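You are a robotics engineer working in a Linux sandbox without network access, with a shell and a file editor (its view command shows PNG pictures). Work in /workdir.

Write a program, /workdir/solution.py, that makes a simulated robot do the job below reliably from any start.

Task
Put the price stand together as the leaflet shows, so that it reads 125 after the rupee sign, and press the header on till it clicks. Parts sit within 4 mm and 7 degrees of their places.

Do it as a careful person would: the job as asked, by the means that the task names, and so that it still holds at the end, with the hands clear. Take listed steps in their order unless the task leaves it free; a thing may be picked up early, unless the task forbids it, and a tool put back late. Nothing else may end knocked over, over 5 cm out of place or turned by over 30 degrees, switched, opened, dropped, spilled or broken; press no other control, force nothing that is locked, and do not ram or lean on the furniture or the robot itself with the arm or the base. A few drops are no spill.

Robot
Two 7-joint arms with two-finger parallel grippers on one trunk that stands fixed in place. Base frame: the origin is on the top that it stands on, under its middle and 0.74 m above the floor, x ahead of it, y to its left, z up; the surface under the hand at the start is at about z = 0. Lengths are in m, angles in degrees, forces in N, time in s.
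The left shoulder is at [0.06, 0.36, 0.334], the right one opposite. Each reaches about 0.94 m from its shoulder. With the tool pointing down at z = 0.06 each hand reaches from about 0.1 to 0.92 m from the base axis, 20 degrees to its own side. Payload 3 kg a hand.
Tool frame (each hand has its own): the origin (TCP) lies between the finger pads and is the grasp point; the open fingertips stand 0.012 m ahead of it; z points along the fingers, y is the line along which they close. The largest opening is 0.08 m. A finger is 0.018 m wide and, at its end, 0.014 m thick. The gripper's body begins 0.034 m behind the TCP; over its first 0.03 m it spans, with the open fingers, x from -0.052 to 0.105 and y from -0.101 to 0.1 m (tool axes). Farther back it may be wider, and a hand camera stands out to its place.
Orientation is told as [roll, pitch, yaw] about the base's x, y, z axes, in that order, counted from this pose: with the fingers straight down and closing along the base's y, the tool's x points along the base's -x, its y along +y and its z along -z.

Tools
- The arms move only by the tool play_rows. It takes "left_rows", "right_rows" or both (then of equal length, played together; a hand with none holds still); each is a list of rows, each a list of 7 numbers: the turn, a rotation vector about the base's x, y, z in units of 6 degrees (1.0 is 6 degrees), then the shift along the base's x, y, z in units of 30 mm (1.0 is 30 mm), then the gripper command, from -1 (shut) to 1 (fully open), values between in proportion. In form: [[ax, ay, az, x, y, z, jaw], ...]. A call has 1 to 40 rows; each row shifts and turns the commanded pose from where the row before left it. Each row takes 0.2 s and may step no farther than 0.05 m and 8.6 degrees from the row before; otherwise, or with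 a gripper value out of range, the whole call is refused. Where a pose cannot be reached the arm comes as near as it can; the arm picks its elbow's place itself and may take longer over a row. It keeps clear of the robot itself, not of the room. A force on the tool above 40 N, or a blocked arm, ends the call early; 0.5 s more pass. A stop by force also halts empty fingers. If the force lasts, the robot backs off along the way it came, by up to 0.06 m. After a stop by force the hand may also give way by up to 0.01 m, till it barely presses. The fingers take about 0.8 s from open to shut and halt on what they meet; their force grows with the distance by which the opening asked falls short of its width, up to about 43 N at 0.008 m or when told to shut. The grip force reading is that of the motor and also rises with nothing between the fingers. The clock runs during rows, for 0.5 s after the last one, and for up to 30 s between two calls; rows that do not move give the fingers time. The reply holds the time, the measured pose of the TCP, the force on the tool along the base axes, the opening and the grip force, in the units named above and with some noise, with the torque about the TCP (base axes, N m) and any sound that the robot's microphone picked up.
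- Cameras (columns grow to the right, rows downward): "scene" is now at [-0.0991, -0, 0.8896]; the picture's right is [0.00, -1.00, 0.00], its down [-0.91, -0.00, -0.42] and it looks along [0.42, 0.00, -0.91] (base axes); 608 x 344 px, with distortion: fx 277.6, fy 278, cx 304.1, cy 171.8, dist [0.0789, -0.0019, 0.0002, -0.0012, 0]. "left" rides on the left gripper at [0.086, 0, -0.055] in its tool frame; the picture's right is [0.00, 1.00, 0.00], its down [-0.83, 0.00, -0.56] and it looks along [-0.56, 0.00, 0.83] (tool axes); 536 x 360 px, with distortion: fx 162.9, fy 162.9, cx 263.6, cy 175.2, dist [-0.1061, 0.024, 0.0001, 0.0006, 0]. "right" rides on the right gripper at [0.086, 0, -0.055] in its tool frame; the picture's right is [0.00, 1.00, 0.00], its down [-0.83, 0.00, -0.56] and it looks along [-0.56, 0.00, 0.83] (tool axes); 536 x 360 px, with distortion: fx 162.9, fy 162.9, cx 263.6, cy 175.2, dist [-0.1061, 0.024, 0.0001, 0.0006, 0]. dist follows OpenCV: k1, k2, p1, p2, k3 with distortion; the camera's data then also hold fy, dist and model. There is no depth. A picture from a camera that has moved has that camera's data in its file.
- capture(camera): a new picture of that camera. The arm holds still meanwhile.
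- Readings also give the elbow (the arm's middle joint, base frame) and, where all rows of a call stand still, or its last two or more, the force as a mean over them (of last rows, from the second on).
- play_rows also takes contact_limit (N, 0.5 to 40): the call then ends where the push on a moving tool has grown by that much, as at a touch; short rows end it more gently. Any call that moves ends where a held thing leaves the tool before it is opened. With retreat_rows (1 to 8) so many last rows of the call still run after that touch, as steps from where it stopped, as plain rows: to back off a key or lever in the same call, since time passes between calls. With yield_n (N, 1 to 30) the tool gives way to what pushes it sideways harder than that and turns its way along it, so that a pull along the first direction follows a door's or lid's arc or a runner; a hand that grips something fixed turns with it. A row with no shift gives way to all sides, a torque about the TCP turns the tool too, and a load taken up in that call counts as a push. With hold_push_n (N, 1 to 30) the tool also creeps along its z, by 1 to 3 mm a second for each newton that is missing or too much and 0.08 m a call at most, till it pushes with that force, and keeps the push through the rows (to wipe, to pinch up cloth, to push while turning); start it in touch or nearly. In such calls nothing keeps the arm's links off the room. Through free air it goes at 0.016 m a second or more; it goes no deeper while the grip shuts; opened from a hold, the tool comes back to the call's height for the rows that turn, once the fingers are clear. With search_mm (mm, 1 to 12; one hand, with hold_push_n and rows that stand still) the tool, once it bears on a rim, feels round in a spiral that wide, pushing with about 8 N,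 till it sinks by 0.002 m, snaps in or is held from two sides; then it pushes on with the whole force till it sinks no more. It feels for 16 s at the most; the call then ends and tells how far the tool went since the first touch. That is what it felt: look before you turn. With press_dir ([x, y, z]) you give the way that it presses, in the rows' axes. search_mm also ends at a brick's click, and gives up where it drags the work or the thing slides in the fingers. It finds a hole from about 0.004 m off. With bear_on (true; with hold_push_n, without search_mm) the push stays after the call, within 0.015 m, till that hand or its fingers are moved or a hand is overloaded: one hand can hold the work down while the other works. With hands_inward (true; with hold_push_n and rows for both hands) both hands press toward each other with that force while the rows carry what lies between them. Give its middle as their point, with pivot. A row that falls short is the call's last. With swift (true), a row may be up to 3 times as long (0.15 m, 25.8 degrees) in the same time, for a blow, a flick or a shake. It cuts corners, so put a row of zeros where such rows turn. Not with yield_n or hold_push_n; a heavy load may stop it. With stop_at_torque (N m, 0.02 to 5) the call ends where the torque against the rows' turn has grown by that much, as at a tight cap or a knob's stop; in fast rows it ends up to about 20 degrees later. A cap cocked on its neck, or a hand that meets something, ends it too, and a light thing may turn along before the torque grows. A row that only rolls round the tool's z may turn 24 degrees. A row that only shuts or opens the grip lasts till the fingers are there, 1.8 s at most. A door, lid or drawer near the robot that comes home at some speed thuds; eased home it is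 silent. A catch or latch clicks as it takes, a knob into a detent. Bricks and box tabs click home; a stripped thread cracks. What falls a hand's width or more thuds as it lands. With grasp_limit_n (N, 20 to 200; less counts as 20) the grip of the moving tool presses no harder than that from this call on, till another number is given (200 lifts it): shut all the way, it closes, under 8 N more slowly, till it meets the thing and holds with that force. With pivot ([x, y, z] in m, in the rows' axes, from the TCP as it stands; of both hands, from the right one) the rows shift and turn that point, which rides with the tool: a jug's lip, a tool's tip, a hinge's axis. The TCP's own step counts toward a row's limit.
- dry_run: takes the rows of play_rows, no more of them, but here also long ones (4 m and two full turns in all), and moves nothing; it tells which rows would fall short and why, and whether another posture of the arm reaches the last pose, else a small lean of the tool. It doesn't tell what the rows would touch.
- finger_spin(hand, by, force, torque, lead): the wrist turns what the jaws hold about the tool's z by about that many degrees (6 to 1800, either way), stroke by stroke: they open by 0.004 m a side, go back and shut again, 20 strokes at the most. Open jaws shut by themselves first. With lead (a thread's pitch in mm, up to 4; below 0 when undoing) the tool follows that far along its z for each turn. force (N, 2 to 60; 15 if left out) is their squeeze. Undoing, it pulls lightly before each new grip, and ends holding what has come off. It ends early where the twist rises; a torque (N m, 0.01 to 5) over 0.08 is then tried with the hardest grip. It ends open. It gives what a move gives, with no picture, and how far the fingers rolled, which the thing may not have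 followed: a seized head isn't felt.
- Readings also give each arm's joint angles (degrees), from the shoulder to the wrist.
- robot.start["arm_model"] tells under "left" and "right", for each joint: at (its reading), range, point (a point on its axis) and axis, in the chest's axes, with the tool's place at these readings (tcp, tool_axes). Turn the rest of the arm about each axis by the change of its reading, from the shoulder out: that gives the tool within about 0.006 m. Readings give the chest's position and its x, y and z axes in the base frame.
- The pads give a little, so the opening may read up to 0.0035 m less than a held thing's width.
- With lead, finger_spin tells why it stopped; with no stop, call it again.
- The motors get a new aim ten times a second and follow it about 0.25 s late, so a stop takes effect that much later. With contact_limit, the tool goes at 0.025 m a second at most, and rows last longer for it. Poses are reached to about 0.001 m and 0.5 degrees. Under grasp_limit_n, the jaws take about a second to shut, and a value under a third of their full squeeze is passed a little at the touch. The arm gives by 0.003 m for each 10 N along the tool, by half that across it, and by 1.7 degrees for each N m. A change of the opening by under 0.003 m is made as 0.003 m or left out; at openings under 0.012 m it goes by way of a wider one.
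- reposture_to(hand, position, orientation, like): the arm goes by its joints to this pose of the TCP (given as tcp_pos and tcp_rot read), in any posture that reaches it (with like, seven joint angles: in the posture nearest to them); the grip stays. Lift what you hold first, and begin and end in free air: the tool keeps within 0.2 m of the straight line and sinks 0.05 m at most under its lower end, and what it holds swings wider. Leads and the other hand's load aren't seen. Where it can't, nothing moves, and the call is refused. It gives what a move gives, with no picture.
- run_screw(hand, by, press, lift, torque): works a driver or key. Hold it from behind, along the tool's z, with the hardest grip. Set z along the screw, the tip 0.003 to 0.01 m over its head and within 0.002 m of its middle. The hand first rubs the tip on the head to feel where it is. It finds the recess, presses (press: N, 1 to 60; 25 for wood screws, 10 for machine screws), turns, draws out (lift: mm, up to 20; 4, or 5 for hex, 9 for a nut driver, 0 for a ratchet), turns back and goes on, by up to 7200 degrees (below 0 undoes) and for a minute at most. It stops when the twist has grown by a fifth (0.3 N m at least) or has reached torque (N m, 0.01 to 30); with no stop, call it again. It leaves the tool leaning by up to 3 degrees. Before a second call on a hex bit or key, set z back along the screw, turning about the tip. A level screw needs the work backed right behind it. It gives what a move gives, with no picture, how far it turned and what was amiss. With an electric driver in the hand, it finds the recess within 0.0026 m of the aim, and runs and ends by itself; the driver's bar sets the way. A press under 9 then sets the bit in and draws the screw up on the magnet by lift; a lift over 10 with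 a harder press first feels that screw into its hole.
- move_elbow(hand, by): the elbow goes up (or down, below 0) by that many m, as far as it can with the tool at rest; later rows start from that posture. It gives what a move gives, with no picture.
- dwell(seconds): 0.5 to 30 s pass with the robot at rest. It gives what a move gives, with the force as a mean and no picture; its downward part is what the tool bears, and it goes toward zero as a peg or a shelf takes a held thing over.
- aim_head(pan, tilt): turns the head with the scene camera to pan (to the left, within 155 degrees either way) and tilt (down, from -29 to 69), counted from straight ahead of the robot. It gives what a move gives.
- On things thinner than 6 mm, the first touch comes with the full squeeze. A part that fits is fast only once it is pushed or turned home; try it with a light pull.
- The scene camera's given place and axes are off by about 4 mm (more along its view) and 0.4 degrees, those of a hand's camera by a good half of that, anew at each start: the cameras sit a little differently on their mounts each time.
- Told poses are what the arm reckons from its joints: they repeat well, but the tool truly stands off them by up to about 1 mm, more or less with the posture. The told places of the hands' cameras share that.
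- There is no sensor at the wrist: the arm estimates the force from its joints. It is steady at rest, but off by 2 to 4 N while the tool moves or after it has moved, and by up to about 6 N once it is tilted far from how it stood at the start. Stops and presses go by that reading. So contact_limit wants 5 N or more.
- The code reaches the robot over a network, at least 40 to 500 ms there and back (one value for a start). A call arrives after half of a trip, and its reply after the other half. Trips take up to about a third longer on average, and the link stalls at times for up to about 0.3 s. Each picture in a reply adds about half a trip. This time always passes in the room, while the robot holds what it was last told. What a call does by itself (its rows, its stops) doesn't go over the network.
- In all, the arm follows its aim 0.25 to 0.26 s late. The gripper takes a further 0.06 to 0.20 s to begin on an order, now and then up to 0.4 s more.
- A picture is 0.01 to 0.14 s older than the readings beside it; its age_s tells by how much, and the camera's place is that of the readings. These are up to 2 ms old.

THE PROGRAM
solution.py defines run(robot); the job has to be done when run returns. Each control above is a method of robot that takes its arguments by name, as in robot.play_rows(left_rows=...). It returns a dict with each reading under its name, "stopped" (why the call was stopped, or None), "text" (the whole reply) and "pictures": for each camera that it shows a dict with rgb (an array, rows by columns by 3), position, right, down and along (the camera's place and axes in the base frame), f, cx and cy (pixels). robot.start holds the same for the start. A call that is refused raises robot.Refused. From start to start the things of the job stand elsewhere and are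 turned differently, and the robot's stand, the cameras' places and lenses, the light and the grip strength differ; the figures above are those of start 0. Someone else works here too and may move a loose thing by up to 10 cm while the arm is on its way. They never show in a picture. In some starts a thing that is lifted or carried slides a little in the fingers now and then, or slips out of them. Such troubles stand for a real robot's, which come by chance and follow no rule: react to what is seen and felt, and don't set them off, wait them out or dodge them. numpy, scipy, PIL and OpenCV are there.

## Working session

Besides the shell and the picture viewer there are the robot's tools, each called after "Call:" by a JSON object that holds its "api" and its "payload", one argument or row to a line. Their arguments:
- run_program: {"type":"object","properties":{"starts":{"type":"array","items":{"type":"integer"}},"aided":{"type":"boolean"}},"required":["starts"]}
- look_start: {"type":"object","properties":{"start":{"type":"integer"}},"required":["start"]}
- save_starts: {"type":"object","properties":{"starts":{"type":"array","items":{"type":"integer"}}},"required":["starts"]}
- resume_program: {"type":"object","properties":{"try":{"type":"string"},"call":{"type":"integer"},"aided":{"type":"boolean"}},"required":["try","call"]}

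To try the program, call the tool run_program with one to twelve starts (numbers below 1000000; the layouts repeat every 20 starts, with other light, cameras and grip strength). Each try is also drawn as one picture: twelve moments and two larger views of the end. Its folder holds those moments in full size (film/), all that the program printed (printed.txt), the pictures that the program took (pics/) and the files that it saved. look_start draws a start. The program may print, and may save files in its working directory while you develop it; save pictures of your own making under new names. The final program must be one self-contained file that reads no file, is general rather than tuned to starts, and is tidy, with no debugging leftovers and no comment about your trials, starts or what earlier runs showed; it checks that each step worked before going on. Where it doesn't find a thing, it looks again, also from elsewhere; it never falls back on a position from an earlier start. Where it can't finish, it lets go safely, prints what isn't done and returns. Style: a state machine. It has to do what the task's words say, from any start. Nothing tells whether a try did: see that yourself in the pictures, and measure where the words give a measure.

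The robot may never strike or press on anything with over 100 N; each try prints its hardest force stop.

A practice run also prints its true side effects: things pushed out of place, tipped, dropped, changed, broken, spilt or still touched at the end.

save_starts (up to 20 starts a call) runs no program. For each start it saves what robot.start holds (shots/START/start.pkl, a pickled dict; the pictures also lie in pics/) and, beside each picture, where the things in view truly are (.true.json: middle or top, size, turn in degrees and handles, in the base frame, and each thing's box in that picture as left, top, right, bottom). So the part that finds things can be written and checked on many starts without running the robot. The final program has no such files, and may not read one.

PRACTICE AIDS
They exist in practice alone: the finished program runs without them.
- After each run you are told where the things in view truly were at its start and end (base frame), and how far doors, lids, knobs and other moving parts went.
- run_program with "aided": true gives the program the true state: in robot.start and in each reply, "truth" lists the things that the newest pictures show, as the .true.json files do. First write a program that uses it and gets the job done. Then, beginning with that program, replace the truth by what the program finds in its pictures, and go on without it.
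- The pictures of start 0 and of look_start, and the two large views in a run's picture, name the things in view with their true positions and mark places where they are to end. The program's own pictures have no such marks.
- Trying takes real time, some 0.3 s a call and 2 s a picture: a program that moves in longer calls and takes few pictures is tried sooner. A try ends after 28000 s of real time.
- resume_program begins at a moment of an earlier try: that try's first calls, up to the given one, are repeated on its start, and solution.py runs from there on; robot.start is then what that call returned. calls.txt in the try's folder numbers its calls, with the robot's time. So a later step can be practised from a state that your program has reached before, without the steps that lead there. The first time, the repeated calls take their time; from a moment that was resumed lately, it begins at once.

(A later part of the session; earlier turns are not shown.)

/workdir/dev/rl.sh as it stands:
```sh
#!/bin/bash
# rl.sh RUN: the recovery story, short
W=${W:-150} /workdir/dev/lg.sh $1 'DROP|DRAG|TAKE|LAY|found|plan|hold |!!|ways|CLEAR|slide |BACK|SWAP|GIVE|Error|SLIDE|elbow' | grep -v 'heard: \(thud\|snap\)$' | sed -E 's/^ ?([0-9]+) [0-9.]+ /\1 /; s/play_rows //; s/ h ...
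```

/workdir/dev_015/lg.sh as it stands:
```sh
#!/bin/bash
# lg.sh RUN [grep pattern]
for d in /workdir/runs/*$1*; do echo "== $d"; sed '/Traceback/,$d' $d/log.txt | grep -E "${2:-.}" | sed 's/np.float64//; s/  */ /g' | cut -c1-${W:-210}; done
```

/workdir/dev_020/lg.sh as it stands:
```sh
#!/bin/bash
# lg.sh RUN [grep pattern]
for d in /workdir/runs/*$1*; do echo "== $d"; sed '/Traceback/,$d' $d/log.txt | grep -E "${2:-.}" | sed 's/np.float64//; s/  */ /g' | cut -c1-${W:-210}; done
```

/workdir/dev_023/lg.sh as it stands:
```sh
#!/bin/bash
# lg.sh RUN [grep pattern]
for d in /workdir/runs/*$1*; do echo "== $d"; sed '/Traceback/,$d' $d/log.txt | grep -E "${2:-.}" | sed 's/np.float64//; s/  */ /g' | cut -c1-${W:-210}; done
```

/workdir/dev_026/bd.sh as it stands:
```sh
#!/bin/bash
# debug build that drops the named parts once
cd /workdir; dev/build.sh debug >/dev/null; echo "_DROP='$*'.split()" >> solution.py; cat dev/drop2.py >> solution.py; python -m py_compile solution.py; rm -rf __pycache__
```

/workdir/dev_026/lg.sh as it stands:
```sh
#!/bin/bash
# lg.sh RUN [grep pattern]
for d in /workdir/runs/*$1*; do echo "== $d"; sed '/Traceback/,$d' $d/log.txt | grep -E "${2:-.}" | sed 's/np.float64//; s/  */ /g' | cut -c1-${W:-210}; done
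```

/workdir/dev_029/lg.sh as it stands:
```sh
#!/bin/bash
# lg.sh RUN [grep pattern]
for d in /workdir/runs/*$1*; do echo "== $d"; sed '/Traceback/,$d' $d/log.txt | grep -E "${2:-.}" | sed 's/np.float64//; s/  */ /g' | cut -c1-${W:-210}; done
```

```bash
cd /workdir && W=120 dev/rl.sh 034 | grep -v 'elbow\|SWAP\|DRAG\|TAKE_\|snap\|plan . stem\|y-\?90 l0 0>0' | sed 's/truth//'
```

```text
== /workdir/runs/034_start140
51 SLIDE stem -0. 0.1 19. 0. 0. 0.  T-0.3 -0.4 -0.1/-0.2/t0
61 !! {hold_push_n: 10, search_mm: 3, press_dir: 0, 0, -1} STOP the right tool went since the f
84 DROP frame
104 found q0.92 427.2 321.9 18.3 tilt 90 up1  (0.426, 0.321, 0.018, 90)
120 plan l frame c1.3 -12. 0. 8. y0 l90 0>0
130 hold True -0.3 -0.3 -4.3 0.2 0.2 0.1 w30.0
147 hold True  0.1 0.1 0.1 -0.2 0. 0.1 w14.1
199 DROP header
220 found q0.96 316.9 285.6 32.2 tilt 77 up1  (0.316, 0.285, 0.031, 79)
224 ways 19, 45, 21, 16, 26, 3, 24, -10
255 found q0.96 337.3 331.1 32.  tilt 89 up1  (0.336, 0.33, 0.031, 90)
266 hold True  0.9 -0.5 -4.7 0.1 0.2 0.1 w69.2
283 hold True -0. 0.3 -0. 0. -0.2 -0.1 w4.2
== /workdir/runs/034_start142
65 slide parts holder 42. 0. 0. True 41. -0. 0.
92 SLIDE stem  0. -0. 10. 0. 0. 0. T-1.7 -0.2 -0. /0.3/t1
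94 SLIDE stem -0.3 0.2 3.9 -0.1 -0.1 0.  T-1.3 0.5 -1.3/0.3/t0
127 DROP frame
148 found q0.93 297.3 256.1 46.5 tilt 63 up0  (0.298, 0.256, 0.048, 64)
149 plan r frame c1.4  6. -0. 8. y180 l82 0>0
158 hold False -1. -0.6 39.2 -0.1 -0.1 -0.1 w41.6
177 found q0.94 297.3 255.9 46.9 tilt 63 up0  (0.298, 0.256, 0.048, 64)
178 plan r frame c1.4  6. -0. 8. y180 l82 0>0
187 hold False -0.7 -0.7 39.9 -0. -0.1 0.2 w41.6
188 ways 
219 plan r frame c1.4  6. -0. 8. y180 l82 0>0
228 hold False  0.1 -1. 39.5 -0.1 -0.1 -0.1 w41.6
247 found q0.96 297.9 256. 46.6 tilt 63 up0  (0.298, 0.256, 0.048, 64)
248 plan r frame c1.4  6. -0. 8. y180 l82 0>0
257 hold False -0.5 -0.7 40.5 -0.1 -0.1 -0.  w41.6
258 ways 
289 plan r frame c1.4  6. -0. 8. y180 l82 0>0
298 hold False -0.5 -0.7 40.4 0. 0.2 0.  w41.6
314 found q0.95 297.2 256. 47.  tilt 63 up0  (0.298, 0.256, 0.048, 64)
315 plan r frame c1.4  6. -0. 8. y180 l82 0>0
324 hold False -1.1 -1. 39.6 0.3 -0.3 -0.4 w41.6
325 ways 
356 plan r frame c1.4  6. -0. 8. y180 l82 0>0
356 GIVE_UP frame r 
== /workdir/runs/034_start143
48 !! {} STOP stopped in row 1 (right hand): the held thing left the tool; the commanded pose is now the
120 DROP frame
141 found q0.89 462. 252.3 29.9 tilt 67 up1  (0.462, 0.251, 0.03, 67)
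161 ways 89, -7, 73, -51, 81, 38, 49, -4
191 found q0.95 464.4 252.5 16.7 tilt 87 up1  (0.464, 0.252, 0.017, 88)
192 plan r frame c2.1 -18. 0. 8. y0 l90 0>0
202 hold True  0.1 0.4 -4.7 -0. -0.1 -0.2 w29.6
219 hold True  0.9 0. 0.1 -0.1 0.1 0.1 w14.1
276 !! {} STOP stopped in row 4 (right hand): the held thing left the tool; the commanded pose is now th
== /workdir/runs/034_start145
50 !! {} STOP stopped in row 4 (right hand): the held thing left the tool; the commanded pose is now the
111 plan r frame c0.9  0. 0. 68. y90 l8 0>0
126 !! {} heard: thud, thud
126 DROP frame
147 found q0.97 466.5 357.4 11.  tilt 97 up1  (0.466, 0.358, 0.012, 98)
163 plan l frame c0.5 -6. 0. 8. y0 l90 0>0
173 hold True  0.1 -0.2 -4.7 -0.1 -0.1 -0.1 w30.0
191 hold True  0. 0.5 -0.7 -0.2 -0.2 0.1 w14.0
240 !! {} STOP stopped in row 4 (right hand): the held thing left the tool; the commanded pose is now th
276 !! {} STOP heard: thud | stopped in row 7 (right hand): the held thing left the tool; the commanded 
296 found q0.98 330.5 321.1 31.9 tilt 76 up1  (0.33, 0.321, 0.033, 77)
308 ways -5, -12, 5, 12, -10, -24, 10, 24
339 found q0.93 324.6 308.3 30.9 tilt 78 up1  (0.324, 0.309, 0.031, 79)
350 hold True  0.4 0.1 -0.5 0. 0.2 -0.2 w69.2
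358 plan l header c2.6  0. 0. 50. y-90 l0 0>180
367 hold True  0.5 0.2 0.6 -0. 0.1 -0.1 w3.9
== /workdir/runs/034_start149
76 !! {hold_push_n: 10, search_mm: 3, press_dir: 0, 0, -1} STOP the right tool went since the f
85 plan r frame c1.0  0. 0. 68. y90 l8 0>0
99 DROP frame
116 found q0.90 431.1 377. 22.3 tilt 116 up1  (0.432, 0.378, 0.023, 116)
132 plan l frame c2.3 -12. 0. 8. y0 l82 0>0
142 hold True  0.2 0.3 -3.7 0. -0. 0.1 w30.0
160 hold True -0.3 -0.1 0.1 0.1 0.3 0.1 w14.0
190 plan r header c0.7  0. 0. 50. y90 l8 0>0
204 DROP header
225 found q0.98 374. 352.2 33.6 tilt 74 up1  (0.374, 0.353, 0.034, 75)
236 hold True -0.1 -0.2 -1.5 -0. -0.1 -0.  w68.8
238 !! {} STOP stopped in row 4 (right hand): the held thing left the tool; the commanded pose is now th
256 found q0.98 379.2 340.8 35.  tilt 72 up1  (0.38, 0.341, 0.035, 73)
257 ways -27, -41, 5, 89, -22, 44, -12, 24
288 found q0.97 351.2 300.2 30.8 tilt 79 up1  (0.352, 0.301, 0.031, 80)
299 hold True  0.9 -0.7 -5.2 0.1 0. 0.1 w69.2
316 hold False 13.2 18.7 32.2 -0. 0.1 -0.3 w24.0
326 hold True  0.1 -0.1 0.4 0.2 -0. -0.3 w4.0
== /workdir/runs/034_start155
67 slide parts holder 42. 0. 0. True 42. -0. 0.
100 SLIDE stem -1.4 0.2 1.1 -0.2 -0.3 0.  T-1.3 1.3 -0.2/0.2/t0
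115 !! {hold_push_n: 10, search_mm: 3, press_dir: 0, 0, -1} STOP the right tool went since the f
137 DROP frame
158 found q0.88 376.4 225. 22.5 tilt 116 up1  (0.377, 0.225, 0.023, 116)
159 plan r frame c1.4 -6. 0. 8. y0 l82 0>0
169 hold True  0.3 0.3 -6.5 -0.4 -0.2 -0.1 w30.0
186 hold True  0.1 -0.4 -0.1 -0. 0. -0.2 w14.0
247 DROP header
== /workdir/runs/034_start158
84 DROP frame
105 found q0.90 403.8 242.8 11.4 tilt 97 up1  (0.402, 0.244, 0.012, 98)
106 plan r frame c0.5 -6. 0. 8. y0 l90 0>0
116 hold True -0.4 -0. -4.9 -0.1 -0.1 0.1 w30.0
136 hold True  0.2 0.2 0.2 0.3 -0.1 -0.  w13.9
196 DROP header
217 found q0.98 281.5 235.2 33.6 tilt 73 up1  (0.28, 0.236, 0.034, 75)
226 ways 1, -49, 6, 12, 7, -11, 12, 23
257 found q0.96 281.6 188.3 31.4 tilt 89 up1  (0.281, 0.19, 0.031, 90)
268 hold True -0.4 -0.2 -2.3 0. -0.1 -0.1 w69.6
282 hold False  1.4 7.6 37.9 3.8 5.2 8.9 w60.1
292 hold True  0. -0. -0.3 -0.2 -0.2 -0.3 w4.0
== /workdir/runs/034_start171
62 !! {hold_push_n: 10, search_mm: 3, press_dir: 0, 0, -1} STOP the right tool went since the fi
85 DROP frame
106 found q0.88 414.7 267. 19.1 tilt 110 up1  (0.414, 0.266, 0.02, 111)
107 plan r frame c1.0 -6. 0. 8. y0 l82 0>0
117 hold True -0.4 0.3 -5.7 0.1 0.2 0.  w30.0
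135 hold True -0.3 -0.2 0.3 0.4 0.2 -0.  w14.1
228 DROP header
249 found q0.99 326.5 277.9 33.6 tilt 73 up1  (0.326, 0.277, 0.034, 74)
250 ways 3, 13, -22, 87, -18, 19, -12, 48
281 found q0.99 328.8 290.8 35.  tilt 70 up1  (0.328, 0.29, 0.036, 71)
281 ways -22, 87, -18, 19, -12, 48, -13, 3
312 found q0.97 306. 377.3 26.1 tilt 89 up1  (0.305, 0.377, 0.026, 90)
323 hold True  1. 0.4 -4.4 -0.3 -0.1 0.1 w69.2
341 hold True  0.1 0.2 0.3 -0.1 -0.1 -0.2 w4.1
```

```bash
cd /workdir; ls; ls dev; wc -l dev/p*.py; cat dev/build.sh; cat dev/bd.sh
```

```text
dev
dev_014
dev_015
dev_020
dev_023
dev_024
dev_026
dev_029
pics
runs
shots
solution.py
start0
ba.py
base.py
bd.sh
bias.py
build.sh
calls.py
collect.py
debug.py
dims.py
drop.py
drop2.py
elbow.py
kin.py
layouts.py
lg.sh
mont.py
off.py
online.py
online.sh
p1_geo.py
p2_arm.py
p3_model.py
p4_vision.py
p4b_search.py
p5_job.py
pics.py
replay.py
rib.py
rl.sh
showdry.py
slides.py
st.sh
stray.py
stray2.py
sub.py
survey_dry.py
vis0.py
zh.py
zoom.py
zz.py
   92 dev/p1_geo.py
  175 dev/p2_arm.py
  174 dev/p3_model.py
  313 dev/p4_vision.py
  126 dev/p4b_search.py
  939 dev/p5_job.py
   13 dev/pics.py
 1832 total
#!/bin/bash
cd /workdir; cat dev/p1_geo.py dev/p2_arm.py dev/p3_model.py dev/p4_vision.py dev/p4b_search.py dev/p5_job.py > solution.py
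[ "$1" = debug ] && cat dev/debug.py >> solution.py
python -m py_compile solution.py && rm -rf __pycache__; wc -l solution.py
#!/bin/bash
# debug build that drops the named parts once; ONLY="stem frame header" shortens the job
cd /workdir; dev/build.sh debug >/dev/null; echo "_DROP='$*'.split()" >> solution.py
[ -n "$ONLY" ] && echo "ORDER[:]='$ONLY'.split(); Job.finish=lambda j: j.rise()" >> solution.py
cat dev/drop2.py >> solution.py; python -m py_compile solution.py; rm -rf __pycache__
```

```bash
cd /workdir; cp -r dev dev_034; cat dev/p1_geo.py dev/p2_arm.py
```

```text
"""Put the price stand together: stem, frame, the tiles for "rupee 1 2 5", then the header.

The hand cameras find the foot and the two holders by colour. Box models of the parts are
then fitted to the edges in the pictures, the held part and its seat together, and the part
is fed in under a force limit. The state machine in Job checks every step.
"""
import contextlib
import itertools

import cv2
import numpy as np
from numpy.linalg import inv, norm
from scipy.optimize import linear_sum_assignment
from scipy.spatial.transform import Rotation

MM = 0.001
DEG = np.pi / 180


# ---------------------------------------------------------------- poses (4 x 4 matrices)

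def pose(at=(0, 0, 0), yaw=0.0, pitch=0.0, roll=0.0):
    matrix = np.eye(4)
    matrix[:3, :3] = Rotation.from_euler("xyz", [roll, pitch, yaw], degrees=True).as_matrix()
    matrix[:3, 3] = at
    return matrix


FINGERS_DOWN = np.diag([-1.0, 1.0, -1.0, 1.0])


def hand_pose(at, yaw, lean=0.0):
    """Fingers down; a positive lean tips the hand toward the side of its camera."""
    return pose(at, yaw, -lean) @ FINGERS_DOWN


def nudge(change):
    """The pose for a shift and a rotation vector."""
    matrix = np.eye(4)
    matrix[:3, :3] = cv2.Rodrigues(np.asarray(change[3:], float))[0]
    matrix[:3, 3] = change[:3]
    return matrix


def shifted(matrix, by):
    return pose(by) @ matrix


def raised(matrix, height):
    """The same pose, at this height at least."""
    return shifted(matrix, (0, 0, max(0.0, height - matrix[2, 3])))


def difference(start, goal):
    """Shift and rotation vector from one pose to another, in the base's axes."""
    turn = Rotation.from_matrix(goal[:3, :3] @ start[:3, :3].T).as_rotvec()
    return np.r_[goal[:3, 3] - start[:3, 3], turn]


def distance(start, goal):
    return norm(goal[:3, 3] - start[:3, 3])


def advanced(matrix, change):
    result = nudge(np.r_[0, 0, 0, change[3:]]) @ matrix
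    result[:3, 3] = matrix[:3, 3] + change[:3]
    return result


def carry(matrix, points):
    return np.asarray(points) @ matrix[:3, :3].T + matrix[:3, 3]


def heading(matrix):
    """The turn about the vertical that is left when the tilt is taken out."""
    return np.degrees(np.arctan2(matrix[1, 0] - matrix[0, 1], matrix[0, 0] + matrix[1, 1]))


def tilt(tool):
    """How far the fingers are from pointing down."""
    return np.degrees(np.arccos(np.clip(-tool[2, 2], -1, 1)))


def wrap(angle, period=360.0):
    return (angle + period / 2) % period - period / 2


def spread(x, y, z, roll, pitch, yaw):
    """Standard deviations of a pose, given in millimetres and degrees."""
    return np.array([x * MM, y * MM, z * MM, roll * DEG, pitch * DEG, yaw * DEG])


# ---------------------------------------------------------------- the arms

TRAVEL = 0.30       # height of the TCP between places
OFFER = 0.37        # height at which one hand holds a part out to the other
MOUNT_SPREAD = spread(2.5, 2.5, 4.0, 0.3, 0.3, 0.3)


class Trouble(Exception):
    """The job cannot go on."""


class Bumped(Exception):
    """The arm was stopped where nothing should have been in its way."""


class Slipped(Exception):
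    """The part has left the fingers."""


def camera_pose(picture):
    matrix = pose(picture["position"])
    axes = np.array([picture["right"], picture["down"], picture["along"]]).T
    matrix[:3, :3] = Rotation.from_matrix(axes).as_matrix()
    return matrix


class Arm:
    """One arm with its gripper and its camera."""

    def __init__(self, robot, side):
        self.robot, self.side = robot, side
        self.sign = 1 if side == "left" else -1
        self.shoulder = np.add(robot.start["chest position"], robot.start["arm_model"][side]["point"][1])
        self.sounds = []
        self.note(robot.start)
        self.jaw = 1.0
        self.parked = self.laden = False
        self.told_mount = inv(self.pose) @ camera_pose(robot.start["pictures"][side])
        self.mount_error = np.zeros(6)
        self.mount_doubt = np.diag(MOUNT_SPREAD ** 2)

    def note(self, reply):
        roll, pitch, yaw = reply[self.side + "_tcp_rot"]
        self.pose = pose(reply[self.side + "_tcp_pos"], yaw, pitch, roll) @ FINGERS_DOWN
        self.width = reply[self.side + "_width"]
        self.elbow = np.array(reply[self.side + "_elbow"])
        self.force = np.array(reply[self.side + "_contact_force"])
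        self.stopped = reply["stopped"]
        self.sounds += [line for line in reply["text"].splitlines() if line.startswith("heard")]

    def row(self, change):
        return [float(v) for v in np.r_[change[3:] / (6 * DEG), change[:3] / 0.03, self.jaw]]

    def rows_through(self, goals, step, turn):
        """Rows along straight lines through these poses, no longer than step and turn."""
        rows, start = [], self.pose
        for goal in goals:
            stops, swing = [start, goal], self.wound(goal) - self.wound(start)
            if abs(swing) > 150:        # the short way round may lead past the wrist's stop
                stops.insert(1, advanced(start, np.r_[difference(start, goal)[:3], 0, 0, swing * DEG] / 2))
            for change in map(difference, stops, stops[1:]):
                count = int(np.ceil(max(norm(change[:3]) / step, norm(change[3:]) / (turn * DEG), 1e-3)))
                rows += [self.row(change / count)] * count
            start = goal
        return rows

    def play(self, rows, **options):
        """False if the arm was stopped."""
        for first in range(0, len(rows), 40):
            self.note(self.robot.play_rows(**{self.side + "_rows": rows[first:first + 40]}, **options))
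            if self.laden and (self.width < 0.002 or "left the tool" in str(self.stopped)):
                raise Slipped()
            if self.stopped:
                return False
        return True

    def move(self, *goals, step=0.035, turn=7.0, **options):
        """Go through these poses. False if the arm was stopped."""
        return self.play(self.rows_through(goals, step, turn), **options)

    def go(self, *goals, **options):
        """Go through free air."""
        if not self.move(*goals, **options):
            raise Bumped(self.stopped)

    def can_follow(self, *goals):
        rows = self.rows_through(goals, 0.05, 15.0)
        if len(rows) > 40:
            rows = self.rows_through(goals, 0.15, 40.0)
        try:
            return "every row is in reach" in self.robot.dry_run(**{self.side + "_rows": rows})["text"]
        except self.robot.Refused:
            return False

    def set_opening(self, width):
        self.jaw = float(np.clip(width / 0.04 - 1, -1, 1))

    def grip(self, width):
        self.set_opening(width)
        for _ in range(2):
            if self.play([self.row(np.zeros(6))]):
                break

    def bearing(self, at):
        return np.degrees(np.arctan2(at[1] - self.shoulder[1], at[0] - self.shoulder[0]))

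    def wrist_turn(self, tool):
        """About where the last joint stands with the elbow up."""
        return self.sign * wrap(heading(tool @ FINGERS_DOWN) - self.bearing(tool[:3, 3]))

    def wound(self, tool):
        """The hand's heading as the sum of the turns of shoulder and wrist."""
        return self.bearing(tool[:3, 3]) + self.sign * self.wrist_turn(tool)

    def strain(self, tool):
        """0 for a pose in the middle of the arm's range, 1 and more where it cannot be held."""
        flange = tool[:3, 3] - 0.207 * tool[:3, 2] - self.shoulder
        outward = flange - tool[:3, 2] * (flange @ tool[:3, 2])
        stretch = norm(flange - 0.088 * outward / norm(outward))
        return max(abs(stretch - 0.468) / 0.235, abs(self.wrist_turn(tool) + 20) / 130)

    def station(self, bearing, radius, height):
        """The hand's pose with the wrist straight; a positive bearing is to the arm's own side."""
        return pose((*self.shoulder[:2], height), self.sign * bearing) @ hand_pose((radius, 0, 0), 0)

    def swing(self, bearing, radius, height):
        """Turn the whole arm about its shoulder, with the elbow up."""
        like = [-bearing, -36 + 230 * (radius - 0.36), 0, 140, 0, 65, 0]
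        self.note(self.robot.reposture_to(hand=self.side, position=self.station(bearing, radius, height)[:3, 3].tolist(),
                                          orientation=[0, 0, self.sign * bearing], like=like))
        if self.stopped:
            raise Bumped(self.stopped)

    def lift_elbow(self):
        """Near its limits the arm lets the elbow sink sideways; from there it would swing wide."""
        sideways = pose(yaw=self.bearing(self.pose[:3, 3]))[:3, 1]
        if abs((self.elbow - self.shoulder) @ sideways) > 0.15:
            with contextlib.suppress(self.robot.Refused):
                self.note(self.robot.move_elbow(hand=self.side, by=0.3))

    def draw_in(self):
        """Up and toward the shoulder, away from whatever stands behind the work."""
        self.lift_elbow()
        outward = self.pose[:3, 3] - self.shoulder
        outward[2] = 0
        high = shifted(raised(self.pose, 0.38), -0.02 * outward / norm(outward))
        near = shifted(high, -(norm(outward) - 0.40) * outward / norm(outward))
        self.go(high, near)

    def park(self):
        if not self.parked:
            self.draw_in()
            self.go(self.station(0, 0.38, 0.4), self.station(40, 0.38, 0.4))
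            self.swing(70, 0.36, 0.38)
            self.swing(134, 0.46, 0.33)
            self.parked = True

    def unpark(self):
        for bearing in (65, 0) if self.parked else ():
            self.swing(bearing, 0.36, 0.38)
        self.parked = False

    def reach_in(self):
        """Bring the hand over the work."""
        self.unpark()
        self.swing(-55, 0.42, 0.36)

    def offering(self, grip):
        """For a part with this grip on its side: a pose ahead of the shoulder, and one that holds it out."""
        turn = pose(yaw=-np.degrees(np.arctan2(grip[1, 2], grip[0, 2]))) @ shifted(grip, -grip[:3, 3])
        across, slant = (60, 35) if abs(grip[2, 1]) > 0.5 else (90, 0)      # the wrist cannot roll all round
        return (pose((0.42, 0.36 * self.sign, OFFER), -across * self.sign, 90) @ turn,
                pose((0.40, 0.04 * self.sign, OFFER), -across * self.sign, slant) @ turn)
```

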